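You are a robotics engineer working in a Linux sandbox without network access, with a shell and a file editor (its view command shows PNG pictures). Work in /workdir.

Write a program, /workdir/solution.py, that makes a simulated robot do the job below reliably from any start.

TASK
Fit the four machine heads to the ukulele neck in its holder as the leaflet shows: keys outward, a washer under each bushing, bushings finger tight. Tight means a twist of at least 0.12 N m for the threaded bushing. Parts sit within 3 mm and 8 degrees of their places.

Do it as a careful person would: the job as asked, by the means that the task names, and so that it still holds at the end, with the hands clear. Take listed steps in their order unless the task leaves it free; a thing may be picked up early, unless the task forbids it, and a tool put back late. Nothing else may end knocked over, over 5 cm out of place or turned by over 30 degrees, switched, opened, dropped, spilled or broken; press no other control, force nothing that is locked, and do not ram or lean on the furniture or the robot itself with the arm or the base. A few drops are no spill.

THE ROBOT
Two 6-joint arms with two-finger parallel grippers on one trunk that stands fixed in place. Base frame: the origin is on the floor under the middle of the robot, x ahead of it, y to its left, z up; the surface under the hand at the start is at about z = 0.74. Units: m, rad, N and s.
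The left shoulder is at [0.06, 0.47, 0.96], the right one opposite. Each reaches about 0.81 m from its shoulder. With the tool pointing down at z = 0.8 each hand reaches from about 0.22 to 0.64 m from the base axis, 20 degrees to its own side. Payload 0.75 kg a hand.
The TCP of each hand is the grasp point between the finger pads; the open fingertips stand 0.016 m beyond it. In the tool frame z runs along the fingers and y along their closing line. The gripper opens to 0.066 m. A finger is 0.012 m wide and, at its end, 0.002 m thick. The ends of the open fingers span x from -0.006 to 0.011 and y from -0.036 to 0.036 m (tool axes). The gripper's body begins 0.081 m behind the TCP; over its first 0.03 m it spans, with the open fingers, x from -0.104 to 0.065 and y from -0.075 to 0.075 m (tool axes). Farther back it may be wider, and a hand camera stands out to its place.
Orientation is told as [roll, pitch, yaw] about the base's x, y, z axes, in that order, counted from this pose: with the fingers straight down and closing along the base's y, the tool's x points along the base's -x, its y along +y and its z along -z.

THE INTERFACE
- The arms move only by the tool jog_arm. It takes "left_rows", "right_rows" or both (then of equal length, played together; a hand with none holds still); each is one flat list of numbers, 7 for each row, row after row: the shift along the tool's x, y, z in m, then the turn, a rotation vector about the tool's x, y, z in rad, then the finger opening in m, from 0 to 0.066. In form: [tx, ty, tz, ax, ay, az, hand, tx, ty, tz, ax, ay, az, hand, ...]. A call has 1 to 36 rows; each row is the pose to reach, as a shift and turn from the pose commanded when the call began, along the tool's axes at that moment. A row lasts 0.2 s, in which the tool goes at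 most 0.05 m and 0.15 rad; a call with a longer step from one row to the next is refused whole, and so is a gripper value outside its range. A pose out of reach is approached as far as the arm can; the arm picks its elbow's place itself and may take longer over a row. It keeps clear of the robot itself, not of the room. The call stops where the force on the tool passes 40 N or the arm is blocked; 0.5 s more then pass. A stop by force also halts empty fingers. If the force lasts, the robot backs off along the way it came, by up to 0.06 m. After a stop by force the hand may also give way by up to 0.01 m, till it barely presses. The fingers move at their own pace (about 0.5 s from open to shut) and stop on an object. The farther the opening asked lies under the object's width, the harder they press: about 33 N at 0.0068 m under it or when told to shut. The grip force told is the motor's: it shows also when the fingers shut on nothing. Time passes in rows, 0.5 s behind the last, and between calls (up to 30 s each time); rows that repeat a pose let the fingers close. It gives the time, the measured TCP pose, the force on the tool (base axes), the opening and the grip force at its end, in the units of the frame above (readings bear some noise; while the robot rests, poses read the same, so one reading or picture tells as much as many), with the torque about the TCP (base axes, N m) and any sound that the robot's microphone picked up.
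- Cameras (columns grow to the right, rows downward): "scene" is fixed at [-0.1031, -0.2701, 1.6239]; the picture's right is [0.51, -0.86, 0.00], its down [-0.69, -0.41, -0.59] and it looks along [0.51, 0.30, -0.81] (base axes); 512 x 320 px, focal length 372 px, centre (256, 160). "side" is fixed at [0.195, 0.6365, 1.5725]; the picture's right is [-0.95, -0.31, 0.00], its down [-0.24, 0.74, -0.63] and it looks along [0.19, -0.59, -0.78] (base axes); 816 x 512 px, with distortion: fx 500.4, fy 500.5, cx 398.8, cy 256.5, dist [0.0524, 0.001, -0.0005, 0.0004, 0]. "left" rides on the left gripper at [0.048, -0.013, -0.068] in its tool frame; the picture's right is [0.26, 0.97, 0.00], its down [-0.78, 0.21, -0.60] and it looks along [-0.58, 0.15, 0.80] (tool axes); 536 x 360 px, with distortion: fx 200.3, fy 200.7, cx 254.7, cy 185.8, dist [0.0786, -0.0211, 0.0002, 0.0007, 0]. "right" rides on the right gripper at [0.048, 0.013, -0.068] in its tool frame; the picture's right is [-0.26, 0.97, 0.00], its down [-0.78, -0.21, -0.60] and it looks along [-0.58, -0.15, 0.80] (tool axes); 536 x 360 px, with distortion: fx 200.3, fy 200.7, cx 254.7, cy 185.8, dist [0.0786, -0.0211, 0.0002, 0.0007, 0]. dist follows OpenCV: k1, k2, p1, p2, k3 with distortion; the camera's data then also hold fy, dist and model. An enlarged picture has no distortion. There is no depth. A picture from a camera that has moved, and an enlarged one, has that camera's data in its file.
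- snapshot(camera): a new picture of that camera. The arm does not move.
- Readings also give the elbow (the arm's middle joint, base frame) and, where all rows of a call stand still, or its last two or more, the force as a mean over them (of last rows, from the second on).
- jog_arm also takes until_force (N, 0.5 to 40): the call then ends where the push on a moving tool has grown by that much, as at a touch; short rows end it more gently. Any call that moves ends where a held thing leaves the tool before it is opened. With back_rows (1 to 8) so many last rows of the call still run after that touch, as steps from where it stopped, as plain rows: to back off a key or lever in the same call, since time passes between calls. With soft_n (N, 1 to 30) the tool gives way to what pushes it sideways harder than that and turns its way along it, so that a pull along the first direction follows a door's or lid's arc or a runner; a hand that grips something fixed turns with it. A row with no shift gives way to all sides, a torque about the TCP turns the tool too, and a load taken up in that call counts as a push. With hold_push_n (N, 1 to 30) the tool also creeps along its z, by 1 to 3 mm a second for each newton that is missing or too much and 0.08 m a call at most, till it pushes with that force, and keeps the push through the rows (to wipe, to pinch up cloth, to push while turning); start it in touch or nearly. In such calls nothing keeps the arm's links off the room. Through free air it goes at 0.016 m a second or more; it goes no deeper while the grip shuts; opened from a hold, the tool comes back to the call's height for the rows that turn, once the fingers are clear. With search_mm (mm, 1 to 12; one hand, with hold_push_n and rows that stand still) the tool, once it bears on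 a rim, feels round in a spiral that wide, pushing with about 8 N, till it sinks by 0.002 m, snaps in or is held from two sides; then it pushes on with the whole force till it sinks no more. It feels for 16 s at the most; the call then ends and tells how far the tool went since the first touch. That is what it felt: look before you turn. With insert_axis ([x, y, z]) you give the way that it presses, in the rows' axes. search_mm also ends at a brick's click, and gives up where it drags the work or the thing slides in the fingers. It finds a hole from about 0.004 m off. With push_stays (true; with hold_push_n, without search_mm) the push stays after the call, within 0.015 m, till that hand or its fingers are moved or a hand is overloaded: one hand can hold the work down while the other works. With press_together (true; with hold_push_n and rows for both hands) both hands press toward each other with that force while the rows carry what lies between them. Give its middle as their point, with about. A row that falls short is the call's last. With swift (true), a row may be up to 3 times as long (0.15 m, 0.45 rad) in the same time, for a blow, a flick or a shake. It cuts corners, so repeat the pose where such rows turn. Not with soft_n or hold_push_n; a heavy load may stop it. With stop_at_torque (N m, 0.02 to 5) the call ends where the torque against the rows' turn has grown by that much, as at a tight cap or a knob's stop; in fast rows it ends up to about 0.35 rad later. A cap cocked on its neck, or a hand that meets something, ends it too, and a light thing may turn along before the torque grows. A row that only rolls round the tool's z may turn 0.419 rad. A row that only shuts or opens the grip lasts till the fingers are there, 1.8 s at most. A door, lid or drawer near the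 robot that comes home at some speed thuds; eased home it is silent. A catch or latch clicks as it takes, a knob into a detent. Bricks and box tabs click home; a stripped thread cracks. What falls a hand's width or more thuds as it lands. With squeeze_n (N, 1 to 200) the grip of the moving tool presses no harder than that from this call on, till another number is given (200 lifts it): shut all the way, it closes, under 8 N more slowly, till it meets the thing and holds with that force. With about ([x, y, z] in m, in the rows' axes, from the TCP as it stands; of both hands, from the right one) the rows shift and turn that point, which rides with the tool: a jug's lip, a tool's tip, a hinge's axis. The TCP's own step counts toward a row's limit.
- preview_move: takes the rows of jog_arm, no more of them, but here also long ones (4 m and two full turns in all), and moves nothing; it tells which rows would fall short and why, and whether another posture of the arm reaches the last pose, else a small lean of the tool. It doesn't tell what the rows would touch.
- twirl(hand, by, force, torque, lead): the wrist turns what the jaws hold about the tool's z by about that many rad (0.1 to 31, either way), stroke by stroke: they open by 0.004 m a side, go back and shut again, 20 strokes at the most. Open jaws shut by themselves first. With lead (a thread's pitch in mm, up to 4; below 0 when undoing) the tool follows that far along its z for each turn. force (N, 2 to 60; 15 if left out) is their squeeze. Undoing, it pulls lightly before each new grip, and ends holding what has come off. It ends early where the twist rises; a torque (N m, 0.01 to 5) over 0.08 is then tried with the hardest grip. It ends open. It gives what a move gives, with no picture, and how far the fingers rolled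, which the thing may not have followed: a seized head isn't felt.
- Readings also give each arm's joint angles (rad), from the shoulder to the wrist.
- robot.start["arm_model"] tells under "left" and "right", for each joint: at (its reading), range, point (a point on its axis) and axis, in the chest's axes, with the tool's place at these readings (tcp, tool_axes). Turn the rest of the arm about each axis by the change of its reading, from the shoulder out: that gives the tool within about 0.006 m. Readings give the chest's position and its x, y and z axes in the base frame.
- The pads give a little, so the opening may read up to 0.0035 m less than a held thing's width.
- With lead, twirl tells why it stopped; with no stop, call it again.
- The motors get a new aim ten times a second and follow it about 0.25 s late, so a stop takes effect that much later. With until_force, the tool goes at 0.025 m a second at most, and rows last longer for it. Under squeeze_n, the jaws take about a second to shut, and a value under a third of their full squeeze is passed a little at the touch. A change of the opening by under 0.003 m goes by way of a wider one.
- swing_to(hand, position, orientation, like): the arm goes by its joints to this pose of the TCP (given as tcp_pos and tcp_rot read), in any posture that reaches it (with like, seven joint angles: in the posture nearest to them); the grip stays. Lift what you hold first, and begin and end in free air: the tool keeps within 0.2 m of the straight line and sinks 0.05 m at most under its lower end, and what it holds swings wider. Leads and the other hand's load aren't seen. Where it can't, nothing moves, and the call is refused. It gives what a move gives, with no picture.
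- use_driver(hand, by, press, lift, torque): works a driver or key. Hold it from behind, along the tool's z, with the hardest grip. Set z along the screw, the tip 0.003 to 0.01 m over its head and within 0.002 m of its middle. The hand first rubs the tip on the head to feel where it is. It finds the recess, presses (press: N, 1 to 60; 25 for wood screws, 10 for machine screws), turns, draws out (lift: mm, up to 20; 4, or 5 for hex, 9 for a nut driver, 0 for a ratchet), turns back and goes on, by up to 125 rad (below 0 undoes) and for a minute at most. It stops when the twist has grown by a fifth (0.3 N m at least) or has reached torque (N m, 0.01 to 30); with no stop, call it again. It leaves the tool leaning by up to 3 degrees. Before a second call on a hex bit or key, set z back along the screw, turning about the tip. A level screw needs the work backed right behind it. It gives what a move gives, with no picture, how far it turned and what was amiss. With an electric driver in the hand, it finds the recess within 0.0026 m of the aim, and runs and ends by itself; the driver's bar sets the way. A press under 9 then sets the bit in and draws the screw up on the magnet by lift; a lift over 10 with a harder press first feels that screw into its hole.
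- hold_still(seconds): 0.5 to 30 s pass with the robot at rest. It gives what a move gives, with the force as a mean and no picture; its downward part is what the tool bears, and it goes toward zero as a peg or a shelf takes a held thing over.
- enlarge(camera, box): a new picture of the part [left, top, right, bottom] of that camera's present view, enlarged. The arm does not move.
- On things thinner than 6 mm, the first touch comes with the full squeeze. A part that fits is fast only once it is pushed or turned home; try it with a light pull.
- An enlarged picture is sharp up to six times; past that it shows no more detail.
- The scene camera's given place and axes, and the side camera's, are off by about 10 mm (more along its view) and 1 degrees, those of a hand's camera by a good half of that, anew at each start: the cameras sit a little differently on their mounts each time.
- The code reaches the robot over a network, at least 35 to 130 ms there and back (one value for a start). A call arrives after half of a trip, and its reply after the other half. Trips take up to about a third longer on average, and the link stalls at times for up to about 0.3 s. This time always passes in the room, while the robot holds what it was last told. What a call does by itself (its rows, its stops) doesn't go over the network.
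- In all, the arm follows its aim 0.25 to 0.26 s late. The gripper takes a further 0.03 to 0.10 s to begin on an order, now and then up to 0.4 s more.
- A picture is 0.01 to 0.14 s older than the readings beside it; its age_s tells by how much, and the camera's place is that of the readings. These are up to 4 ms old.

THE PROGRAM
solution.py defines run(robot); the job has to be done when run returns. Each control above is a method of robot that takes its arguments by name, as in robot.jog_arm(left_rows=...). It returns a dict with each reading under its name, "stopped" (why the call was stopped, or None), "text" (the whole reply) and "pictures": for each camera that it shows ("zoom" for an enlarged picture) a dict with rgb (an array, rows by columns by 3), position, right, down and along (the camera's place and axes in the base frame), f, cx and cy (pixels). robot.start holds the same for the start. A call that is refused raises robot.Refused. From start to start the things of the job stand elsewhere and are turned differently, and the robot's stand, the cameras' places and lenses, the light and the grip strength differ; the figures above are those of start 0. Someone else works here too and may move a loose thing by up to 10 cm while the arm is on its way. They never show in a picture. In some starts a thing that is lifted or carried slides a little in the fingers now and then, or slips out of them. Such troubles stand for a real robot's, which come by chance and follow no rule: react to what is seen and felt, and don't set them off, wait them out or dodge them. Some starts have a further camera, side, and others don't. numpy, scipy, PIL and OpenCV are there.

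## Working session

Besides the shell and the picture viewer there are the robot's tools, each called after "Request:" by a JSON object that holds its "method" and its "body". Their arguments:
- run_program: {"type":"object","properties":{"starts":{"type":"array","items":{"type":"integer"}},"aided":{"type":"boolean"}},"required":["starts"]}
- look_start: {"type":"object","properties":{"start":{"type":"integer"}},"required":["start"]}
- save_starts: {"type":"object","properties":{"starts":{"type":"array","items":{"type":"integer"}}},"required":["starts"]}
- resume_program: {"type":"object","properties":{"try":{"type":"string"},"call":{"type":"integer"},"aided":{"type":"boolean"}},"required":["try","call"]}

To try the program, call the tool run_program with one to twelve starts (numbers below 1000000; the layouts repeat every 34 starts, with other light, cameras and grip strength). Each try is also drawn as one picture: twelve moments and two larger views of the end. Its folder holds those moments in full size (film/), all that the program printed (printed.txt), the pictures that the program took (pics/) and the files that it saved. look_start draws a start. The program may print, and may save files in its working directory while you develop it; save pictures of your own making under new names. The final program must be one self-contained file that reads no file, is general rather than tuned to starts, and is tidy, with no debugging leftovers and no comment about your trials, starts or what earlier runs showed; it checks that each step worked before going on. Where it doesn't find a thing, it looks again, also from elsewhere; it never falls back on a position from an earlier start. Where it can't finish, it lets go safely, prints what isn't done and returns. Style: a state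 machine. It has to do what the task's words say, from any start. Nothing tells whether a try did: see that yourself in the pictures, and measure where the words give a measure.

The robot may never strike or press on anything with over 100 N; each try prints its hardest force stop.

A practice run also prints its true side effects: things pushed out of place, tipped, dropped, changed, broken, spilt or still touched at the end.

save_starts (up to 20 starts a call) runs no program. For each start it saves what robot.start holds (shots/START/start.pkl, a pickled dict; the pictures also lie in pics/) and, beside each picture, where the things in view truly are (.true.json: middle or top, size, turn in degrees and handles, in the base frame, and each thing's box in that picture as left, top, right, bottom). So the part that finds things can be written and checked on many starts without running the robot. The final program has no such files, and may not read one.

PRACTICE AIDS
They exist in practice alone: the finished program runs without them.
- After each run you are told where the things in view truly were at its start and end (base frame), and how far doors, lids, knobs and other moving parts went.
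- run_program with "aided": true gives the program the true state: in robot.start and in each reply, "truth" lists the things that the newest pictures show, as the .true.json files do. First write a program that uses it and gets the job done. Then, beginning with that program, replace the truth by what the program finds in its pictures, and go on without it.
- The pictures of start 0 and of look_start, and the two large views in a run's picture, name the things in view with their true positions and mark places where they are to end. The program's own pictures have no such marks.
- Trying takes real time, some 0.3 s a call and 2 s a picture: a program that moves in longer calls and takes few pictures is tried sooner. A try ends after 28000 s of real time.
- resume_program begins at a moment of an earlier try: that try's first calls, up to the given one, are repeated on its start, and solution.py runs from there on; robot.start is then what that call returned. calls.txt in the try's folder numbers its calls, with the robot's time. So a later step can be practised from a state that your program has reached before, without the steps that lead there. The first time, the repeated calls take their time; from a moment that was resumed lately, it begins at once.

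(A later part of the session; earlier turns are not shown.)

```bash
cd /workdir; cat src/p7_bench.py
```

```text
# ---------------------------------------------------------------------------------------------
# The bench: both arms, and what is known of the things on it
# ---------------------------------------------------------------------------------------------

TABLE, CLUTTER = 0.74, 55 * MM
# Half the size of the patch of table that one picture is searched in.
TILE = np.array([0.075, 0.115])
# The corners of the part of the table that things may be put down on, from the holder that is screwed to it.
FREE_TABLE = np.array([(-0.24, -0.28), (0.08, 0.3)])


def around(radius):
    return np.array(list(itertools.product((-1, 1), (-1, 1), (0, 0.6)))) * radius


class Bench:
    def __init__(self, robot):
        self.arms = left, right = Arm(robot, "left"), Arm(robot, "right")
        left.other, right.other = right, left
        self.out, self.parts = set(self.arms), []
        self.holder = self.leaflet = None
        self.surveys = 0

    def loose(self, kind):
        return [part for part in self.parts if part.kind is kind and part.post is None]

    def fitted(self, kind, post=0):
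        return next((part for part in self.parts if part.kind is kind and part.post == post), None)

    def open_posts(self, kind):
        return [post for post in range(kind.count) if not self.fitted(kind, post)]

    def missing(self, kinds):
        return [kind for kind in kinds if sum(part.kind is kind for part in self.parts) < kind.count]

    def terrain(self, *without, blind=False, more=()):
        """The height map; where things may lie unseen, it is as high as they are all over."""
        without += tuple(self.in_hand())
        bodies = [(PLATFORM, np.eye(4)), (HOLDER.solids + TAIL.solids, self.holder), (LEAFLET_STEPS, self.leaflet), *more]
        return Terrain(self.holder[2, 3] + CLUTTER * blind, bodies + [p.body for p in self.parts if p not in without])

    def travel(self, arm, goal, blind=False):
        load = carry(arm.held, arm.part.kind.shape.points[::5]) if arm.part else None
        margin = 25 * MM if blind or arm.part and arm.part.kind is NECKS else 12 * MM
        arm.move(*route(arm, goal, self.terrain(blind=blind), load, margin))

    def park(self, arm):
        if arm in self.out:
            rest = pose((0.3, 0.45 * arm.sign, 1.0), attitude(-0.2 * arm.sign))
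            arm.move(arm.within_reach(shifted(arm.tool, Z * max(0.0, 0.95 - arm.tool[2, 3]))), rest)
            self.out.remove(arm)

    def use(self, arm):
        self.park(arm.other)
        self.out.add(arm)

    def vantages(self, arm, point, distances, offs, yaws, tilts):
        """The tool poses from which an arm can safely look at a point."""
        bearing = heading(point - arm.chain.shoulder)
        tools = np.array([vantage(arm, point, distance, bearing + yaw * DEG, tilt * DEG, off * DEG)
                          for distance, off, yaw, tilt in itertools.product(distances, offs, yaws, tilts)])
        room = self.terrain(blind=True).hand_room(tools, WIDE)
        return tools[arm.reaches(tools, 0.005) & (room > 25 * MM) & (tools[:, 0, 3] > 0.17)]

    # Finding the holder and the leaflet, and calibrating the arms on the holder

    def sight_holder(self, arm, guess, rough):
        view = arm.look(carry(guess, HOLDER.solids[1].corners * (1.7 if rough else 1.05)))
        (x, y, z), yaws = guess[:3, 3], heading(guess[:, 0]) + np.arange(-12, 13, 3) * DEG
        rests = [M for rise in ((-0.012, 0, 0.012) if rough else (0,)) for M in spun(pose(Z * (z + rise)), yaws)]
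        matches = Plan(view, (x - 0.05, y - 0.05), (x + 0.05, y + 0.05), z + NEST * MM, 2.5 * MM).scan(HOLDER, rests, 0.1)
        return view, Fit([view], HOLDER, matches[0][1] if matches else guess, [0.02] * 3 + [0.1] * 3,
                         [8, 6, 6, 5, 5, 4, 4, 3, 3, 2, 1.5, 1, 0.7, 0.7])

    def sight_leaflet(self, arm):
        view = arm.look(self.holder[:3, 3] + np.vstack([at(box(60, 350, -250, 450), z) for z in (0, 120)]))
        shifts = np.mgrid[0.05:0.3:0.007, -0.2:0.35:0.01, 0:1].reshape(3, -1).T
        plane = Plan(view, (0.4, -0.6), (1.2, 0.9), self.holder[2, 3], 4 * MM, 4)
        _, match = plane.best(LEAFLET, [level(self.holder[:3, 3], yaw * DEG) for yaw in range(-130, -49, 2)], shifts)
        return Fit([view], LEAFLET, match, [0.01, 0.01, 0.003, 0.01, 0.01, 0.03], [10, 8, 6, 5, 4])

    def find_holder(self):
        """Looks for the holder and the leaflet from on high; returns the calibration that this begins."""
        arm = self.arms[0]
        self.use(arm)

        def face(point, yaw):
            arm.move(arm.within_reach(vantage(arm, point, 0.35, yaw, 12 * DEG, 19 * DEG)), opening=WIDE)

        for x, y, yaw in ((0.48, 0.06, -0.3), (0.46, -0.06, -0.6), (0.48, 0.2, -0.1), (0.4, 0.06, 0.0)):
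            face(np.array([x, y, TABLE]), yaw)
            plane = Plan(arm.look(), (0.25, -0.3), (0.7, 0.35), TABLE + NEST * MM, 2.5 * MM)
            for _, match in plane.scan(HOLDER, spun(pose(Z * TABLE), np.arange(-138, -41, 4) * DEG), 0.25)[:1]:
                face(match[:3, 3], yaw)
                view, fit = self.sight_holder(arm, match, True)
                log('holder', round(_, 2), round(fit.quality, 2), fmt(fit.pose))  #dev
                if fit.quality > 0.4:
                    calibration = Calibration(self.arms, match)
                    calibration.add(arm, view, fit)
                    self.holder = calibration.holder
                    leaflet = self.sight_leaflet(arm)
                    log('leaflet', round(leaflet.quality, 2), round(leaflet.length, 2), fmt(leaflet.pose))  #dev
                    if leaflet.quality > 0.55 and leaflet.length > 0.5:
                        self.leaflet = level((*leaflet.pose[:2, 3], TABLE), heading(leaflet.pose[:, 0]))
                        return calibration
        raise Setback("the holder and its leaflet weren't found")

    def calibrate(self):
        calibration = self.find_holder()
        beside = inverse(self.holder) @ self.leaflet
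        for arm in self.arms:
            self.use(arm)
            arm.grip(WIDE)
            tools = self.vantages(arm, self.holder[:3, 3] + Z * NEST * MM, (0.17, 0.22, 0.28), (14, 24),
                                  range(-140, 141, 20), (-15, 0, 15, 30, 42))
            views = []
            for tool in varied(arm, tools, 7) + varied(arm, tools[1::2], 4):
                self.travel(arm, tool, blind=True)
                view, fit = self.sight_holder(arm, self.holder, len(views) < 2)
                log(arm.side, 'q %.2f len %.2f' % (fit.quality, fit.length), fmt(inverse(self.holder) @ fit.pose))  #dev
                if fit.quality > 0.4 and fit.length > 0.5:
                    calibration.add(arm, view, fit)
                    self.holder, self.leaflet = calibration.holder, calibration.holder @ beside
                    views.append(view)
                if len(views) == 7:
                    break
            if len(views) < 4:
                raise Setback(f"the {arm.side} hand's camera doesn't see the holder well")
            calibration.add_fingers(arm, views)
            self.holder, self.leaflet = calibration.holder, calibration.holder @ beside
        log('chi', [norm(calibration.misses(k, calibration.values)).round(1) for k in (0, 1)], fmt(self.holder), fmt(self.leaflet))  #dev

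    # Finding the loose things

    def watch(self, point, slant):
        """Takes a camera high over a point, as nearly as it can at that slant; returns its arm."""
        for arm in self.arms[::-1 if point[1] < 0.1 else 1]:
            tools = self.vantages(arm, point, (0.3,), (12,), range(-75, 76, 15), range(-20, 50, 5))
            if len(tools):
                cameras = tools @ arm.eye
                cost = abs(np.arccos(unit(cameras[:, :3, 3] - point)[:, 2]) - slant) + 0.3 * abs(cameras[:, 0, 0])
                self.use(arm)
                if arm.opening < WIDE:
                    arm.grip(WIDE)
                self.travel(arm, tools[cost.argmin()], blind=True)
                return arm
        return None

    def ground(self, *without):
        """The height map of what a loose part may lie on."""
        return self.terrain(*without, *(part for part in self.parts if part.post is None and part.kind.small))

    def spot(self, view, kind, middle, half, ground, floor=0.0):
        """The good fits of a kind of thing in a patch of the table, at about some height over it."""
        eye, floor, fits = view.camera[:3, 3], ground.table + floor, []
        rises = np.unique(ground.heights[abs(ground.heights - floor) < 0.03]) - floor if kind.small else [0]
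        plane = Plan(view, middle[:2] - half, middle[:2] + half, floor + kind.outline.middle[2], kind.grain,
                     90 if kind.small else 200)
        for lies in kind.lies:
            for _, match in plane.scan(kind.outline, [shifted(M, Z * floor) for M in lies], 0.36)[:5]:
                if kind.small and not view.grey(kind.shape, match):
                    continue
                ray, points = (eye - match[:3, 3]) / (eye[2] - match[2, 3]), carry(match, kind.shape.points[::3])
                points[:, :2] += 0.3 * (carry(match, kind.shape.middle) - points)[:, :2]
                points[:, 2] -= points[:, 2].min() - floor
                fits += [kind.fit(view, shifted(match, ray * rise)) for rise in rises
                         if abs(ground.above(points + ray * rise, ground.heights).min()) < 1.5 * MM]
        return [fit for fit in fits if fit.merit > 0.85 * kind.least]

    def blockers(self, *without):
        return [(LEAFLET_STEPS[::3], self.leaflet)] + [p.body for p in self.parts if p.kind.small and p not in without]

    def examine(self, arm, part):
        """Takes a close look at a thing that is thought to lie there and corrects its pose; tells if it's there."""
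        kind = part.kind
        view = arm.look(part.middle + (carry(part.pose, kind.shape.corners) - part.middle) * 1.15 if not kind.small
                        else part.middle + around(kind.shape.size + 0.012))
        view.blockers += self.blockers(part)
        ground = self.ground(part)
        floor = carry(part.pose, kind.shape.corners)[:, 2].min() - ground.table
        fits = [kind.fit(view, part.pose), *self.spot(view, kind, part.pose[:3, 3], 19 * kind.grain, ground, floor)]
        fit = max(fits, key=lambda fit: fit.evidence)
        log('examine', kind.name, 'merit %.2f len %.0f lean %.0f' % (fit.merit, fit.length * 1000, lean(fit.pose) / DEG), part.middle * 1000, fmt(inverse(part.pose) @ kind.like(fit.pose, part.pose)), [(round(lean(f.pose) / DEG), round(float(f.merit), 2)) for f in fits] if kind is BUSHINGS else ''); snap('examine', view, (kind.shape, fit.pose))  #dev
        part.merit, part.sight = fit.merit, unit(view.camera[:3, 3] - part.middle)
        if fit.merit < kind.least or fit.length < 4 * kind.shape.size:
            return False
        part.pose = kind.like(fit.pose, part.pose)
        return True

    def second_look(self, part, arms):
        """Examines a thing from another side, where a chance likeness is gone; tells if it's there."""
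        choices = []
        for arm in arms:
            tools = self.vantages(arm, part.middle, (0.2 if part.kind.small else 0.3,), (16,), range(-120, 121, 15), range(-25, 41, 5))
            sights = unit((tools @ arm.eye)[:, :3, 3] - part.middle)
            costs = abs(norm(sights - part.sight) - 0.5) + 0.5 * norm(sights - Z) + 0.2 * (arm not in self.out)
            choices += [(cost, arm, tool) for cost, tool in zip(costs, tools)]
        if not choices:
            return False
        _, arm, tool = min(choices, key=lambda choice: choice[0])
        self.use(arm)
        self.travel(arm, tool, blind=True)
        log('SECOND LOOK', part.kind.name, 'merit %.2f' % part.merit)  #dev
        return self.examine(arm, part)

    def has_rival(self, part, others=()):
        """Whether a thing is known already, or is one too many."""
        return not self.missing([part.kind]) or part.kind.small and any(
            other.kind.small and norm((other.middle - part.middle)[:2]) < 0.012 for other in (*self.parts, *others))

    def take_stock(self, arm, view, kinds, point, half, floors=(0.0,)):
        """Adds the things that a view shows round a point and a close look bears out; returns those left in doubt."""
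        view.blockers.append(self.blockers()[0])
        ground, hand = self.ground(), view.blockers[:1]
        fits = [fit for kind in kinds for floor in floors for fit in self.spot(view, kind, point, half, ground, floor)]
        tried, doubts = [], []
        for fit in sorted(fits, key=lambda fit: -fit.evidence):
            part, view.blockers = Part(fit.kind, fit.pose), hand + self.blockers()
            if (self.has_rival(part, [other for other in tried if other.kind is part.kind])
                    or view.shows(carry(part.pose, part.kind.outline.points)).mean() < 0.75):
                continue
            tried.append(part)
            log('candidate', part.kind.name, 'merit %.2f lean %.0f' % (fit.merit, lean(fit.pose) / DEG))  #dev
            found = self.examine(arm, part)
            if part.merit >= part.kind.least and not self.has_rival(part):
                margin = part.kind.small * (0.1 if lean(part.pose) < 5 * DEG else 0.22)
                (self.parts if found and part.merit >= part.kind.least + margin else doubts).append(part)
        return doubts

    def settle(self, doubts):
        """Adds those of some doubtful things that are still wanted and that a second look bears out."""
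        for part in sorted(doubts, key=lambda part: -part.merit):
            if not self.has_rival(part) and self.second_look(part, self.arms) and not self.has_rival(part):
                self.parts.append(part)

    def find_large(self):
        """Looks for the washer board and the neck."""
        places = (-0.19, -0.22), (-0.17, 0.14), (-0.08, -0.06), (-0.03, -0.3), (-0.06, 0.24)
        for slant, (x, y) in itertools.product((12, 28), places):
            point, kinds = self.holder[:3, 3] + [x, y, 0], self.missing((BOARDS, NECKS))
            arm = kinds and self.watch(point, slant * DEG)
            if arm:
                middle = point + [0.04, -0.07 * (y > 0), 0]
                self.settle(self.take_stock(arm, arm.look(), kinds, middle, np.array([0.2, 0.25])))
        for kind in self.missing((BOARDS, NECKS)):
            raise Setback(f"the {kind.name} wasn't found")

    def sweep(self, slant, again):
        """Looks for small parts all over the table, patch by patch, until all are found.

        A second sweep reaches farther and looks on top of the holder too.
        """
        side, point = 0.08 * again, self.holder[:3, 3]
        unseen = np.mgrid[0.19:0.78:0.02, -0.38 - side:0.34 + side:0.02, point[2]:point[2] + 1].reshape(3, -1).T
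        terrain, kinds = self.terrain(), [kind for kind in (HEADS, BUSHINGS, WASHERS) if self.open_posts(kind)]
        unseen = unseen[terrain.above(unseen, terrain.heights) > (-0.07 if again else -0.03)]
        doubts = []
        while len(unseen) and self.missing(kinds):
            together = (abs(unseen[:, None, :2] - unseen[:, :2]) < TILE).all(2)
            nearest = norm(unseen - point).argmin()
            patch = together[(together.sum(1) * together[nearest]).argmax()]
            point = unseen[patch].mean(0)
            arm = self.watch(point, slant)
            if arm:
                view = arm.look(point + at(oblong(*TILE / MM + 15), 10))
                room = (unseen[:, None] + around(0.016)).reshape(-1, 3)
                seen = view.shows(room).reshape(len(unseen), -1).all(1) & (abs(unseen - point)[:, :2] < TILE + 0.03).all(1)
                patch = seen if (seen & patch).sum() > patch.sum() / 4 else seen | patch
                log('tile', point, arm.side, round(view.f), patch.sum(), len(unseen)); snap('tile', view)  #dev
                doubts += self.take_stock(arm, view, self.missing(kinds), point, TILE + 0.035, (0.0, 0.045)[:1 + again])
            unseen = unseen[~patch]
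        self.settle(doubts)

    def survey(self):
        """Finds all loose things anew."""
        self.parts = [part for part in self.parts if part.post is not None]
        self.find_large()
        for again in (False, True):
            self.sweep((12, 28, 20, 4)[self.surveys % 4] * DEG, again)
            self.surveys += 1
        log('STOCK', [(p.kind.name, np.round(p.middle * 1000).astype(int).tolist(), round(lean(p.pose) / DEG), round(float(p.merit), 2)) for p in self.parts if p.post is None])  #dev

    def stops(self, kind, steepest):
        """Poses in which a part may be put down: washers on the board's ridges, the others on the free table."""
        board, terrain = self.loose(BOARDS)[0], self.terrain()
        if kind is WASHERS:
            ridges = [board.pose @ pose(point) for point in at(RIDGES, 18)]
            return [level(M[:3, 3], yaw) for M in ridges for yaw in np.arange(0, 360, 10) * DEG
                    if not any(part.kind.small and norm(part.middle - M[:3, 3]) < 0.025 and part not in self.in_hand()
                               for part in self.parts)]
        free = (terrain.heights <= terrain.table + MM).astype(np.uint8)
        clear = cv2.distanceTransform(free, cv2.DIST_L2, 5) * terrain.GRAIN
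        low, high = self.holder[:2, 3] + FREE_TABLE
        grid = np.mgrid[max(low[0], 0.25):high[0]:0.01, low[1]:high[1]:0.01].reshape(2, -1).T
        room = clear[tuple(np.round((grid - terrain.LOW) / terrain.GRAIN).astype(int).T)] - 0.03
        merit, spots = np.where(room > 0, np.minimum(room, 0.035) - 0.15 * norm(grid - [0.33, 0]), -np.inf), []
        while len(spots) < 8 and merit.max() > -np.inf:
            spots.append(np.r_[grid[merit.argmax()], terrain.table])
            merit[norm(grid - spots[-1][:2]) < 0.07] = -np.inf
        rests = [shifted(rest, -carry(rest, kind.shape.middle) * [1, 1, 0]) for rest in kind.rests if lean(rest) < steepest]
        poses = (level(spot, yaw) @ rest for spot in spots for rest in rests for yaw in np.arange(0, 360, 30) * DEG)
        return [M for M in poses if terrain.room(M, kind.shape.points[::5]) > -MM]

    def edge_risk(self, poses):
        """The cost of poses near the table's edges, over which a part that slips may roll."""
        inside = (np.array(poses)[:, :2, 3] - self.holder[:2, 3] - FREE_TABLE[0]).min(1)
        return np.maximum(0.08 - inside, 0) / 0.04

    def in_hand(self):
        return [arm.part for arm in self.arms if arm.part]
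```

```bash
cd /workdir; grep -n "SETBACK" runs/038_start23/log.txt | head -3; ls runs/038_start23 | head -400 | tr '\n' ' ' | cut -c1-3000
```

```text
428:[449] SETBACK the fingers missed the washer
566:[637] SETBACK no washer was found
644:[770] SETBACK no washer was found
calls.txt film film.png log.txt pics printed.txt rec.pkl solution.py v041_examine.jpg v045_examine.jpg v048_tile.jpg v049_examine.jpg v050_examine.jpg v052_tile.jpg v053_examine.jpg v054_examine.jpg v055_examine.jpg v056_examine.jpg v058_tile.jpg v061_tile.jpg v062_examine.jpg v063_examine.jpg v064_examine.jpg v065_examine.jpg v067_tile.jpg v068_examine.jpg v069_examine.jpg v070_examine.jpg v073_tile.jpg v075_tile.jpg v076_examine.jpg v078_tile.jpg v081_tile.jpg v083_tile.jpg v085_tile.jpg v086_examine.jpg v087_examine.jpg v089_tile.jpg v091_tile.jpg v094_tile.jpg v095_examine.jpg v096_examine.jpg v098_tile.jpg v099_examine.jpg v1000_examine.jpg v1003_tile.jpg v1006_tile.jpg v1009_tile.jpg v1012_tile.jpg v1015_tile.jpg v1017_tile.jpg v1019_tile.jpg v101_tile.jpg v1021_tile.jpg v1023_tile.jpg v1025_tile.jpg v1028_tile.jpg v102_examine.jpg v1030_tile.jpg v1035_base.jpg v1036_fitted.jpg v1036_post.jpg v1037_base.jpg v1038_fitted.jpg v1038_post.jpg v1039_base.jpg v103_examine.jpg v1040_fitted.jpg v1040_post.jpg v1041_base.jpg v1042_fitted.jpg v1042_post.jpg v1046_examine.jpg v1048_tile.jpg v1050_tile.jpg v1051_examine.jpg v1052_examine.jpg v1054_tile.jpg v1056_tile.jpg v1057_examine.jpg v1059_tile.jpg v105_tile.jpg v1060_examine.jpg v1063_tile.jpg v1066_tile.jpg v1068_tile.jpg v106_examine.jpg v1071_tile.jpg v1073_tile.jpg v1075_tile.jpg v1078_tile.jpg v1081_tile.jpg v1083_tile.jpg v1085_tile.jpg v1088_tile.jpg v1090_tile.jpg v1092_tile.jpg v1094_tile.jpg v1096_tile.jpg v1098_tile.jpg v109_examine.jpg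 v1100_tile.jpg v1102_tile.jpg v1104_tile.jpg v1106_tile.jpg v1108_tile.jpg v1110_tile.jpg v1112_tile.jpg v1114_tile.jpg v1117_tile.jpg v1120_tile.jpg v1121_examine.jpg v1124_tile.jpg v1126_tile.jpg v1128_tile.jpg v1130_tile.jpg v1132_tile.jpg v1134_tile.jpg v1136_tile.jpg v1138_tile.jpg v1140_tile.jpg v1143_tile.jpg v1145_tile.jpg v1147_tile.jpg v1149_tile.jpg v1151_tile.jpg v1153_tile.jpg v1156_tile.jpg v1158_tile.jpg v1161_tile.jpg v1166_base.jpg v1167_fitted.jpg v1167_post.jpg v1168_base.jpg v1169_fitted.jpg v1169_post.jpg v116_inhand.jpg v1170_base.jpg v1171_fitted.jpg v1171_post.jpg v1172_base.jpg v1173_fitted.jpg v1173_post.jpg v1177_examine.jpg v1179_tile.jpg v1181_tile.jpg v1182_examine.jpg v1183_examine.jpg v1185_tile.jpg v1187_tile.jpg v1188_examine.jpg v1189_examine.jpg v1191_tile.jpg v1192_examine.jpg v1195_tile.jpg v1197_tile.jpg v1199_tile.jpg v119_inhand.jpg v1201_tile.jpg v1203_tile.jpg v1205_tile.jpg v1208_tile.jpg v120_base.jpg v1210_tile.jpg v1212_tile.jpg v1214_tile.jpg v1216_tile.jpg v1218_tile.jpg v1220_tile.jpg v1222_tile.jpg v1224_tile.jpg v1226_tile.jpg v1229_tile.jpg v1232_tile.jpg v1234_tile.jpg v1236_tile.jpg v1238_tile.jpg v1240_tile.jpg v1242_tile.jpg v1244_tile.jpg v1246_tile.jpg v1249_tile.jpg v1251_tile.jpg v1254_tile.jpg v1257_tile.jpg v1260_tile.jpg v1262_tile.jpg v1264_tile.jpg v1266_tile.jpg v1268_tile.jpg v1271_tile.jpg v1273_tile.jpg v1275_tile.jpg v1277_tile.jpg v1279_tile.jpg v1281_tile.jpg v1283_tile.jpg v1286_t
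```

```bash
cd /workdir; cat src/p8_job.py
```

```text
# ---------------------------------------------------------------------------------------------
# Handling: what one hand does with one part
# ---------------------------------------------------------------------------------------------

# For turning a bushing: the squeeze, the opening between strokes, and the opening that shows
# that the hexagon has stood still and forced the fingers apart, which takes over 0.2 N m.
SQUEEZE, LOOSE, FORCED = 20, 28 * MM, 17.5 * MM


def spanner(point, yaw, tilt):
    """The tool pose that grips the hexagon of a bushing at that point, just clear of the washer."""
    return pose(point) @ grasp((0, 0, BARREL + 1 + 4 * np.cos(tilt) + 5 * abs(np.sin(tilt))), yaw, tilt, 4)


class Hands(Bench):
    def seat(self, kind, post):
        """The pose of a part that is fitted right."""
        if kind is NECKS:
            return self.holder @ pose(Z * kind.seat)
        return self.holder @ level((*POSTS[post] * MM, kind.seat), np.sign(POSTS[post][1]) * np.pi / 2)

    def askew(self, kind, post):
        """The parts that lie at a post but don't sit right."""
        return [part for part in self.loose(kind)
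                if part not in self.in_hand() and norm((part.pose - self.seat(kind, post))[:2, 3]) < 0.015]

    def assembly(self, *without):
        return [part.body for part in self.parts if part.post is not None and part not in without]

    # Looking

    def check_hold(self, arm, steady=False):
        """Measures how the part sits in the fingers. If it has to be steady, it must not have turned."""
        kind, tool, load = arm.part.kind, arm.tool, arm.load
        if not arm.holds:
            raise Setback(f"the {kind.name} isn't felt in the fingers")
        if kind.flats and arm.gap < kind.width + 0.5 * MM:
            flat = max((load[:3, :3] @ flat for flat in kind.flats), key=tool[:3, 1].dot)
            load = turned(load, swing(flat, tool[:3, 1]), carry(tool, PAD))
        view = arm.look(carry(load, kind.shape.middle + (kind.shape.corners - kind.shape.middle) * 1.5))
        slides = sorted(itertools.product((0, -4, 4), (0, 4, 8, -4), (0, -15, 15, -35, 35)), key=lambda s: norm(s * np.array([4, 4, 1])))
        guesses = (shifted(turned(load, turn(tool[:3, 1] * angle * DEG * (1 if kind.small else 0.15)), carry(tool, PAD)),
                           tool[:3, :3] @ [x, 0, z] * MM) for x, z, angle in slides)
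        spread = [2 * MM, 1 * MM, 1.5 * MM, 1 * DEG, 4 * DEG, 3 * DEG]
        reaches = [2.5, 2, 1.5, 1, 0.7, 0.5, 0.5] if kind.small else [5, 4, 3, 2, 1.5, 1, 1]
        fit = best_fit(view, kind.shape, guesses, 0.5, spread, reaches, tool[:3, :3])
        log('inhand', kind.name, 'merit %.2f' % fit.merit, arm.gap, fmt(inverse(arm.load) @ fit.pose)); snap('inhand', view, (kind.shape, fit.pose))  #dev
        if fit.merit < 0.36:
            raise Setback(f"the {kind.name} isn't seen in the fingers")
        change, arm.held = norm(six(inverse(arm.load) @ fit.pose)[3:]), inverse(tool) @ fit.pose
        if steady and change > 6 * DEG:
            raise Setback(f"the {kind.name} has turned in the fingers")

    def look_past(self, arm, points):
        """A view of some points, in which the part in the hand counts as standing in the way."""
        view = arm.look(points)
        view.blockers += [(arm.part.kind.shape.solids, arm.load)] if arm.part else []
        return view

    def sight_seat(self, arm, kind, post):
        """Where the camera sees a part's seat to be, and a close view of it."""
        seat, reaches = self.seat(kind, post), [3, 2, 1.5, 1, 0.7, 0.5, 0.5]
        if arm.part:
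            self.check_hold(arm, steady=True)
        view = self.look_past(arm, carry(seat, around(0.045)))
        neck, head = self.fitted(NECKS), self.fitted(HEADS, post)
        shape, M = (HOLDER, self.holder) if kind is HEADS else (NECK, neck.pose)
        held = view.blockers[:]
        view.blockers += self.assembly(neck) + [(HEAD.solids, seat)] * (kind is HEADS and not arm.part)
        fit = Fit([view], shape, M, [1.5 * MM] * 3 + [0.4 * DEG] * 3, [4] + reaches)
        log('base', 'merit %.2f len %.2f' % (fit.merit, fit.length), fmt(inverse(M) @ fit.pose)); snap('base', view, (shape, fit.pose))  #dev
        seat, seen = (carry(fit.pose @ inverse(M), seat[:3, 3]), True) if fit.merit > 0.3 else (seat[:3, 3], False)
        if kind is HEADS:
            view.blockers = held + self.assembly(head) + [(HOLDER.solids[:1], fit.pose)]
        else:
            view = self.look_past(arm, seat + np.vstack([around(0.014), around(0.007) + Z * kind.entry]))
            guess = pose(seat + Z * (kind.entry - POST * MM))
            top = Fit([view], POST_TOP, guess, [1 * MM, 1 * MM, 0.1 * MM] + [0.1 * DEG] * 3, [3, 2.5, 2, 1.5, 1, 0.7, 0.5, 0.4])
            log('post', 'merit %.2f len %.3f' % (top.merit, top.length), (top.pose - guess)[:3, 3] * 1000); snap('post', view, (POST_TOP, top.pose))  #dev
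            if top.merit > (0.3 if seen else 0.55):
                seat, seen = seat + (top.pose - guess)[:3, 3], True
            view.blockers.append(([prism(ring(4.95), 36, POST)], top.pose))
        if not seen:
            raise Setback(f"the {kind.name}'s place isn't seen")
        return seat, view

    def sight_fitted(self, arm, part, post):
        """Looks for a part at a post. Returns its pose and its offset from its seat, or None."""
        kind = part.kind
        seat, view = self.sight_seat(arm, kind, post)
        yaw = heading((part.pose if kind is BUSHINGS else self.seat(kind, post))[:, 0])
        heights = np.clip(part.pose[2, 3] - self.seat(kind, post)[2, 3], 0, 7 * MM), 0, 3 * MM, 6 * MM
        guesses = (level(seat + Z * height, yaw + spin * DEG) for height in heights
                   for spin in ((0, 20, -20) if kind is BUSHINGS else (0,)))
        fit = best_fit(view, kind.shape, guesses, 0.58, [1 * MM] * 2 + [3 * MM, 2 * DEG, 2 * DEG, 10 * DEG],
                       [3, 2.5, 2, 1.5, 1, 0.7, 0.5])
        offset = fit.pose[:3, 3] - seat
        log('fitted', kind.name, post, 'merit %.2f' % fit.merit, offset * 1000, 'lean %.1f yaw %.1f' % (lean(fit.pose) / DEG, wrap(heading(fit.pose[:, 0]) - yaw) / DEG)); snap('fitted', view, (kind.shape, fit.pose))  #dev
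        return (fit.pose, offset) if fit.merit > kind.least * 0.9 else None

    def judge(self, arm, part, post):
        """Looks whether a part sits right at a post, and notes it. Tells if it is seen there at all."""
        kind, seen = part.kind, self.sight_fitted(arm, part, post)
        if seen:
            M, offset = seen
            sits = norm(offset[:2]) < 2.5 * MM and offset[2] < (8.5 if kind is BUSHINGS else 2.2) * MM and lean(M) < 5 * DEG
            part.pose, part.post = pose(self.seat(kind, post)[:3, 3] + offset, M[:3, :3]), post if sits else None
            part.tight = part.tight and sits and offset[2] < 1.5 * MM
        return bool(seen)

    # Picking up and putting down

    def lookout(self, arm, goal):
        """The tool pose, a little short of a grasp and not much tilted, from which the camera sees the whole part."""
        steep = max(0.0, np.arcsin(-goal[2, 0]) - 32 * DEG)
        tool = goal @ turned(np.eye(4), turn(Y * steep), -Z * arm.chain.hand)
        tool[2, 3] = goal[2, 3] + 0.04
        room = self.terrain().hand_room(tool, arm.opening) if steep else np.inf
        return arm.within_reach(shifted(tool, Z * max(0.0, 0.015 - room)))

    def pick_up(self, arm, part, grip, opening):
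        kind = part.kind
        self.use(arm)
        arm.grip(opening, squeeze_n=200)
        for _ in range(3):
            expected = part.pose @ grip
            self.travel(arm, self.lookout(arm, expected), blind=norm(arm.tool[:3, 3] - part.middle) > 0.12)
            if not (self.examine(arm, part) or self.second_look(part, [arm])):
                self.parts.remove(part)
                raise Setback(f"the {kind.name} is no longer there")
            goal, terrain = part.pose @ grip, self.terrain(part)
            planned, needed = effort(arm, np.array([expected, goal]), (opening, kind.width), terrain, 11 * MM)
            if np.isinf(needed) or needed > min(planned, 20) + 3.5:
                raise Setback(f"the {kind.name} doesn't lie as it seemed to")
            if norm((goal - expected)[:3, 3]) < 5 * MM:
                break
        if norm((arm.tool - goal)[:2, 3]) > 0.012:
            self.travel(arm, shifted(goal, Z * 0.04))
        # Where the fingertips have next to no room, they feel for the ground.
        above = 2.5 * MM * (kind is WASHERS and terrain.hand_room(goal, kind.width, terrain.heights) < 1.5 * MM)
        arm.move(shifted(goal, Z * 0.02), shifted(goal, Z * above), pace=0.008)
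        arm.hover(carry(goal, PAD), PAD, 0.7 * MM, above, 1.0 * MM, 8)
        if above:
            arm.sink(PAD, 5 * MM)
        arm.grip(0.0)
        log('gap', arm.gap, fmt(inverse(goal) @ arm.tool))  #dev
        if not kind.spans(arm.gap):
            arm.grip(opening)
            self.parts.remove(part)
            raise Setback(f"the fingers missed the {kind.name}")
        arm.part, arm.held, arm.picked_at = part, inverse(arm.tool) @ part.pose, goal
        arm.held[1, 3] -= carry(arm.held, carry(grip, PAD))[1]
        arm.lift(0.02)
        self.check_hold(arm)

    def bring(self, arm, goal, height, pace=0.008, **options):
        """Moves the held part in a straight line to some height over a pose."""
        arm.move(shifted(goal, Z * height) @ inverse(arm.held), pace=pace, **options)

    def carry_over(self, arm, goal, height):
        self.use(arm)
        self.travel(arm, shifted(goal, Z * height) @ inverse(arm.held))

    def let_go(self, arm):
        part = arm.part
        part.pose, arm.part = arm.load, None
        arm.grip(part.kind.opening)
        arm.lift(0.025, 0.008)
        return part

    def put_down(self, arm, goal):
        kind = arm.part.kind
        self.carry_over(arm, goal, 0.03)
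        self.bring(arm, goal, 0.012)
        self.check_hold(arm, steady=True)
        if kind is WASHERS:
            board, view = self.loose(BOARDS)[0], self.look_past(arm, carry(goal, around(0.07)))
            view.blockers += self.blockers(arm.part)
            fit = Fit([view], BOARD, board.pose, [2 * MM] * 2 + [1 * MM, 0.004, 0.004, 0.02], [4, 3, 2, 1.5, 1, 0.7, 0.7])
            log('board', 'merit %.2f' % fit.merit, fmt(inverse(board.pose) @ fit.pose)); snap('board', view, (BOARD, fit.pose))  #dev
            if fit.merit > 0.3:
                goal = pose((fit.pose @ inverse(board.pose) @ goal)[:3, 3], goal[:3, :3])
        self.bring(arm, goal, 2.5 * MM, 0.005)
        arm.hover(goal[:3, 3], arm.held[:3, 3], 0.8 * MM, 2 * MM, 1 * MM, 8)
        arm.sink(arm.held[:3, 3], 3.5 * MM)
        log('down', fmt(inverse(goal) @ arm.load))  #dev
        self.let_go(arm).pose = goal

    def put_back(self, arm):
        """Lets go, low over the place that it came from, of a part whose pose in the fingers isn't known."""
        if arm.gap > 1 * MM:
            self.travel(arm, shifted(arm.picked_at, Z * 0.04))
            arm.move(shifted(arm.picked_at, Z * 0.006), pace=0.005, learn=0)
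        self.parts.remove(self.let_go(arm))

    # Fitting

    def enter(self, arm, goal, post):
        """Brings the held part past the entry of its place; returns its seat as seen."""
        kind = arm.part.kind
        self.carry_over(arm, goal, kind.entry + 0.025)
        for attempt in range(12):
            if attempt % 3 == 0:
                self.bring(arm, goal, kind.entry + (8 if kind is HEADS else 16) * MM)
                spin = turn(Z * (0, 0, 2.5, -2.5)[attempt // 3] * DEG)
                seat = pose(self.sight_seat(arm, kind, post)[0], spin @ goal[:3, :3])
            aim = shifted(seat, (attempt > 1) * 0.6 * MM * np.array([np.cos(2.4 * attempt), np.sin(2.4 * attempt), 0]))
            self.bring(arm, aim, kind.entry + 3 * MM, 0.005)
            arm.hover(aim[:3, 3] + Z * kind.entry, arm.held[:3, 3], 0.35 * MM, 2.5 * MM)
            before = (arm.load - seat)[:3, 3] * 1000; J = arm.levers(arm.held[:3, 3]); before[:2] -= J[:2, 1] / J[2, 1] * (before[2] - kind.entry * 1000)  #dev
            arm.sink(arm.held[:3, 3], 10 * MM)
            log('SUNK', kind.name, arm.side, post, attempt, 'tilt %.0f' % (np.arccos(-arm.tool[2, 2]) / DEG), before, (arm.load - seat)[:3, 3] * 1000, 'in' if arm.load[2, 3] - seat[2, 3] < kind.entry - 3.2 * MM else 'BLOCKED')  #dev
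            if arm.load[2, 3] - seat[2, 3] < kind.entry - 3.2 * MM:
                return seat
            arm.lift(0.011, 0.004)
        raise Setback(f"the {kind.name} doesn't go in")

    def fit_part(self, arm, goal, post):
        kind = arm.part.kind
        seat = self.enter(arm, goal, post)
        if kind is WASHERS:
            # It is let go well centred, for the bushing to pass through, with the fingertips just clear.
            height = 2 * MM - carry(inverse(arm.held), hand_points(round(kind.width, 3))[0])[:, 2].min()
            self.bring(arm, seat, height, 0.005)
            arm.hover(seat[:3, 3] + Z * height, arm.held[:3, 3], 0.8 * MM)
            seat[:3, 3] = self.sight_seat(arm, kind, post)[0]
            arm.hover(seat[:3, 3] + Z * height, arm.held[:3, 3], 0.3 * MM, height=1.2 * MM)
        elif kind is BUSHINGS:
            self.bring(arm, seat, 4.5 * MM, 0.003, learn=0)
        log('release', (arm.load - seat)[:3, 3] * 1000)  #dev
        part = self.let_go(arm)
        part.pose = shifted(self.seat(kind, post), Z * 6 * MM * (kind is BUSHINGS))
        part.pose[:3, :3] = goal[:3, :3]
        self.parts.remove(part)
        if self.judge(arm, part, post):
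            self.parts.append(part)
        if part.post is None:
            raise Setback(f"the {kind.name} doesn't sit right")

    def watch_neck(self, watcher):
        """Takes a camera to where it sees the headstock over the holder, clear of the hand that brings the neck."""
        point = self.seat(NECKS, 0)[:3, 3] + Z * 0.02
        tools = self.vantages(watcher, point, (0.2, 0.24), (14,), range(-40, 41, 10), range(0, 50, 5))
        tools = tools[(tools[:, :3, 3] - point) @ self.holder[:3, 0] > 0.04]
        if not len(tools):
            raise Setback(f"the {watcher.side} hand can't watch the neck")
        self.out.add(watcher)
        watcher.grip(WIDE)
        self.travel(watcher, tools[tools[:, 2, 2].argmin()], blind=True)

    def sight_neck(self, watcher, guess):
        """The neck's pose, as a camera sees it over the holder, or None."""
        view = watcher.look(np.vstack([carry(guess, NECK.solids[0].corners), carry(self.holder, HOLDER.solids[1].corners)]))
        view.blockers.append((hand_solids(watcher.other.gap) + PALM, watcher.other.tool))
        by_holes = [Fit([view], HOLES, shifted(guess, Z * height * MM), [3 * MM] * 3 + [0.5 * DEG] * 3, [5, 4, 3, 2, 1.5, 1]).pose
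                    for height in (0, 7, 14, -5)]
        neck = best_fit(view, NECK, [guess, *by_holes], 1, [2 * MM] * 3 + [1 * DEG] * 3, [2, 1.5, 1, 0.7, 0.7])
< truncated lines 258-315 >
...e easiest."""
        tilts, yaws = np.arange(-10, 56, 5) * DEG, np.arange(0, 360, 10) * DEG
        tools = np.array([[spanner(self.seat(BUSHINGS, part.post)[:3, 3], yaw, tilt) for yaw in yaws] for tilt in tilts])
        terrain = self.terrain(*(other for other in self.parts if other.kind.small and other.post == part.post))
        costs = np.array([effort(arm, tools, (LOOSE, BUSHINGS.width), terrain, 3 * MM) for arm in self.arms])
        costs = sum(np.roll(costs if abs(k) < 4 else np.minimum(costs, 20), k, axis=2) for k in range(-4, 5))
        if np.isinf(costs.min()):
            raise Setback("no hand has room to turn the bushing")
        arm, tilt, yaw = np.unravel_index(costs.argmin(), costs.shape)
        log('SPANNER', part.post, self.arms[arm].side, 'tilt', tilts[tilt] / DEG, 'yaw', yaws[yaw] / DEG, 'cost %.1f' % (costs.min() / 9))  #dev
        return self.arms[arm], yaws[yaw], tilts[tilt]

    def screw_down(self, part):
        """Turns a bushing, stroke by stroke, until it stands still on its seat and forces the fingers apart."""
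        arm, middle, tilt = self.room_to_turn(part)
        point, yaw, heights, forced = part.pose[:3, 3], middle, [], False

        def swing_round(to, opening, **options):
            nonlocal yaw
            yaws = np.linspace(yaw, to, int(abs(to - yaw) / (6.1 * DEG)) + 2)[1:]
            joints = arm.path([spanner(point, y, tilt) for y in yaws], 0.04)
            joints = [arm.command - arm.lead] * 2 * (opening != arm.opening) + joints + joints[-1:]
            arm.drive(joints, [opening] * len(joints), **options)
            yaw = to

        self.use(arm)
        arm.grip(LOOSE)
        self.travel(arm, shifted(spanner(point, yaw, tilt), Z * 0.03))
        while True:
            seen = self.sight_fitted(arm, part, part.post)
            if not seen:
                raise Setback("the bushing isn't seen on its post")
            point, height = seen[0][:3, 3], seen[1][2]
            part.pose = level(self.seat(BUSHINGS, part.post)[:3, 3] + Z * height, heading(seen[0][:, 0]))
            if forced and height < 1.3 * MM:
                break
            if len(heights) > 2 and heights[-3] - height < 0.8 * MM:
                raise Setback("the bushing doesn't go down")
            start = middle + 35 * DEG - (middle + 35 * DEG - heading(part.pose[:, 0])) % (60 * DEG)
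            if not heights:
                arm.move(spanner(point, yaw, tilt), pace=0.008)
            heights, forced = heights + [height], False
            for _ in range(7):
                swing_round(start, LOOSE)
                arm.hover(carry(spanner(point, yaw, tilt), PAD), PAD, 1.2 * MM, height=0.9 * MM, tries=6)
                for end in (middle, middle - 30 * DEG):
                    if end < yaw:
                        swing_round(end, 0.0, learn=0, squeeze_n=SQUEEZE)
                        log('  stroke', 'gap %.1f' % (arm.gap * 1000), 'torque', _rec.last[arm.side + '_torque'][2], (carry(arm.tool, PAD) - carry(spanner(point, yaw, tilt), PAD)) * 1000, _rec.last.get('sound', '')) #dev
                        forced = arm.gap > FORCED
                    if forced:
                        break
                if forced:
                    break
                part.pose = turned(part.pose, turn(Z * (yaw - start)), part.pose[:3, 3])
                point, start = point - Z * (start - yaw) / (2 * np.pi) * MM, middle + 30 * DEG
            swing_round(middle, LOOSE)
        part.tight = True
        arm.lift(0.03)


# ---------------------------------------------------------------------------------------------
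# The job, as a state machine
# ---------------------------------------------------------------------------------------------

State = enum.Enum("State", "CALIBRATE SURVEY CHOOSE PICK PLACE TIGHTEN INSPECT INSPECT_NECK RECOVER GIVE_UP FINISH")
# So many setbacks and regrasps may follow one another without a part getting fitted.
PATIENCE = 12


class Job(Hands):
    """Each state is a method that returns the next state."""

    def __init__(self, robot):
        super().__init__(robot)
        self.calibrated, self.move, self.inspected = False, None, HEADS
        self.tries, self.setbacks, self.best = 0, 0, 0

    def slack_bushings(self):
        return [part for part in self.parts if part.kind is BUSHINGS and part.post is not None and not part.tight]

    def stage(self):
        """The kind of part whose turn it is."""
        return next((kind for kind in FITTINGS if self.open_posts(kind)), None)

    def next_move(self, kind):
        """The best move that keeps all margins or, if there is none, that cuts into them."""
        return self.plan(kind, 0.0) or self.plan(kind, 6 * MM)

    def plan(self, kind, slack):
        """The best move toward the open post that is hardest to get at."""
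        planner, options = Planner(self.arms, kind, self.setbacks, slack), []
        every = {part: planner.start(part, self.terrain(part)) for part in self.in_hand() or self.loose(kind)}
        for post in self.open_posts(kind):
            yaws = np.arange(0, 360 if kind in (WASHERS, BUSHINGS) else 1, 10) * DEG
            goals = [self.seat(kind, post) @ level((0, 0, 0), yaw) for yaw in yaws]
            terrain = self.terrain(*self.loose(NECKS)) if kind is NECKS else self.terrain(self.fitted(HEADS, post))
            raised = shifted(np.array(goals), Z * 6 * MM * (kind in (WASHERS, BUSHINGS)))
            options.append((2 * planner.efforts(raised, terrain), goals, post))
        stops = between = None
        for final, goals, post in sorted(options, key=lambda option: -option[0][..., :-1].min()):
            # A part that lies askew at a post has to be taken off before any other goes there.
            askew = self.askew(kind, post)
            starts = {part: start for part, start in every.items() if not askew or part in askew}
            if not starts:
                continue
            move = planner.best(starts, goals, post, final + (0 if kind is self.stage() else np.inf))
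            if move.cost > final.min() + 7:
                if stops is None:
                    steepest = max(lean(planner.holding.load if planner.holding else part.pose) for part in every)
                    stops = self.stops(kind, steepest + 50 * DEG)
                    if stops:
                        risk = self.edge_risk(stops) * (kind is not WASHERS)
                        between = planner.efforts(stops, self.terrain()) + risk[:, None, None]
                if stops:
                    move = min(move, planner.detour(starts, stops, between, final), key=lambda move: move.cost)
            if np.isfinite(move.cost):
                return move
        return None

    def stranded(self):
        """The loose parts that no hand could grip once the heads and the neck are in the way."""
        if self.fitted(NECKS):
            return []
        parts, fitted = [], []
        for loose, fixed in ((HEADS, HEADS), (BUSHINGS, NECKS)):
            fitted += [(fixed.shape.solids, self.seat(fixed, post)) for post in range(fixed.count)]
            terrain = self.terrain(*(part for part in self.parts if part.kind is not BOARDS), more=fitted)
            planner = Planner(self.arms, loose)
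            parts += [part for part in self.loose(loose) if np.isinf(planner.start(part, terrain).min())]
        return parts

    def keen_move(self, parts):
        """The best grasp of one of some parts that are hard to get at, with the fingers just wide enough."""
        moves = []
        for part, arm in itertools.product(parts, self.arms):
            kind, (grips, costs) = part.kind, part.kind.keen_grasps
            costs = costs + effort(arm, part.pose @ grips, (kind.narrow, kind.width), self.terrain(part), 8 * MM)
            costs += 0.1 * self.setbacks * np.random.default_rng(self.setbacks).random(len(costs))
            moves.append(Move(costs.min(), part, arm, grips[costs.argmin()], kind.narrow))
        return min((move for move in moves if np.isfinite(move.cost)), key=lambda move: move.cost, default=None)

    def do_calibrate(self):
        self.calibrate()
        self.calibrated = True
        return State.SURVEY

    def do_survey(self):
        self.survey()
        return State.CHOOSE

    def do_choose(self):
        kind = self.stage()
        if self.slack_bushings():
            return State.TIGHTEN
        if kind is not self.inspected and kind is not WASHERS:
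            return State.INSPECT
        if kind is None:
            return State.FINISH
        if not self.loose(kind):
            raise Setback(f"no {kind.name} was found")
        if self.in_hand():
            self.move = self.next_move(self.in_hand()[0].kind)
        else:
            self.move = self.keen_move(self.stranded()) or self.next_move(kind) or self.keen_move(self.loose(kind))
        if self.move is None:
            for arm in self.arms:
                if arm.part:
                    self.put_back(arm)
            self.parts = [part for part in self.parts if part not in self.loose(kind)]
            raise Setback(f"no {kind.name} can be taken to its place")
        m = self.move; log('PLAN', m.part.kind.name, m.arm.side, 'post', m.post, 'cost %.1f' % m.cost, 'held' if m.arm.part else 'from %s lean %.0f tilt %.0f' % (m.part.middle * 1000, lean(m.part.pose) / DEG, np.arccos(-(m.part.pose @ m.grip)[2, 2]) / DEG), 'KEEN' if m.goal is None else 'to %s lean %.0f' % (m.goal[:3, 3] * 1000, lean(m.goal) / DEG))  #dev
        return State.PLACE if self.in_hand() else State.PICK

    def do_pick(self):
        self.pick_up(self.move.arm, self.move.part, self.move.grip, self.move.opening)
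        return State.CHOOSE

    def do_place(self):
        _, part, arm, _, _, goal, post = self.move
        if post is None:
            self.tries += 1
            self.put_down(arm, goal)
        elif part.kind is NECKS:
            self.fit_neck(arm, goal)
        else:
            self.fit_part(arm, goal, post)
        return State.CHOOSE

    def do_tighten(self):
        self.screw_down(self.slack_bushings()[0])
        return State.CHOOSE

    def do_inspect(self):
        """Looks at what is uppermost at each post, and whether a lost part has landed there."""
        doubts = []
        for post in range(4):
            for kind in (BUSHINGS, WASHERS) if self.fitted(NECKS) else (HEADS,):
                part = self.fitted(kind, post) or next(iter(self.askew(kind, post)), None)
                if part or kind is self.stage() and self.missing([kind]):
                    doubts.append((part or Part(kind, self.seat(kind, post)), post))
                if part:
                    break
        arm = self.arms[0]
        self.use(arm)
        arm.grip(WIDE)
        point = self.holder[:3, 3] + Z * 0.04
        tools = self.vantages(arm, point, (0.17,), (18,), range(-90, 91, 15), range(5, 41, 5))
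        for tool in varied(arm, tools, 3):
            self.travel(arm, tool, blind=True)
            for part, post in doubts[:]:
                known = part in self.parts
                with contextlib.suppress(Setback):
                    if self.judge(arm, part, post) and (part.post is not None or not known):
                        doubts.remove((part, post))
                        self.parts += [part] * (not known)
            if not any(part in self.parts for part, _ in doubts):
                break
        self.parts = [part for part in self.parts if (part, part.post) not in doubts]
        self.inspected = self.stage()
        return State.SURVEY if self.inspected and self.missing([self.inspected]) else State.CHOOSE

    def do_inspect_neck(self):
        """Looks whether a neck that is lost, or seemed askew, sits on the heads after all."""
        watcher, neck = self.arms[1], Part(NECKS, self.seat(NECKS, 0))
        self.use(watcher)
        self.watch_neck(watcher)
        seen = self.judge_neck(watcher, neck)
        self.parts = [part for part in self.parts if part.kind is not NECKS] + [neck] * seen
        return State.CHOOSE if seen else State.INSPECT

    def do_recover(self):
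        """Takes the hands out of the work, and finds out what they hold."""
        for arm in self.arms:
            if arm not in self.out:
                continue
            # Fingers that lose their part down in the work may shut on something else.
            if arm.part and not arm.holds and self.terrain().hand_room(arm.tool, arm.gap) < 15 * MM:
                self.parts.remove(self.let_go(arm))
            if not arm.part and arm.opening < 0.02:
                arm.grip(min(arm.gap + 0.012, WIDE))
            if not arm.part or arm.gap > 1 * MM:
                arm.lift(np.clip(0.86 - arm.tool[2, 3], 0.005, 0.045), 0.008)
            if arm.part:
                try:
                    self.check_hold(arm)
                except Setback:
                    self.put_back(arm)
        if not self.calibrated:
            return State.CALIBRATE
        if self.in_hand():
            return State.CHOOSE
        if self.missing([BOARDS]):
            return State.SURVEY
        kind = self.stage() or BUSHINGS
        if self.missing([kind]) or self.slack_bushings() or any(self.askew(kind, post) for post in self.open_posts(kind)):
            return State.INSPECT_NECK if kind is NECKS else State.INSPECT
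        return State.CHOOSE

    def do_give_up(self):
        for arm in self.arms:
            if arm.part:
                self.put_back(arm)
        return State.FINISH

    def do_finish(self):
        for arm in self.arms:
            if not arm.part and arm.opening < 0.02:
                arm.grip(LOOSE)
            self.park(arm)

    def run(self):
        state = State.CALIBRATE
        for _ in range(1000):
            log('STATE', state.name, 'time', _rec.time, 'cpu %.0f' % time.process_time())  #dev
            try:
                state = getattr(self, "do_" + state.name.lower())()
            except Setback as setback:
                print(f"{state.name.capitalize().replace('_', ' ')}: {setback}.")
                log('SETBACK', setback)  #dev
                self.tries, self.setbacks = self.tries + 1, self.setbacks + 1
                state = {State.GIVE_UP: State.FINISH, State.FINISH: None}.get(state, State.RECOVER)
            done = sum((part.post is not None) + part.tight for part in self.parts)
            if done > self.best:
                self.best, self.tries = done, 0
            if state is None:
                break
            if self.tries > PATIENCE and state is not State.FINISH:
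                state = State.GIVE_UP
        left = [f"{kind.name}: {len(self.open_posts(kind))} not fitted" for kind in FITTINGS if self.open_posts(kind)]
        left += [f"bushing: {len(self.slack_bushings())} not tight"] * bool(self.slack_bushings())
        print("Not done - " + "; ".join(left) + "." if left else "Done: all parts are fitted and the bushings are tight.")


def run(robot):
    Job(robot).run()
```

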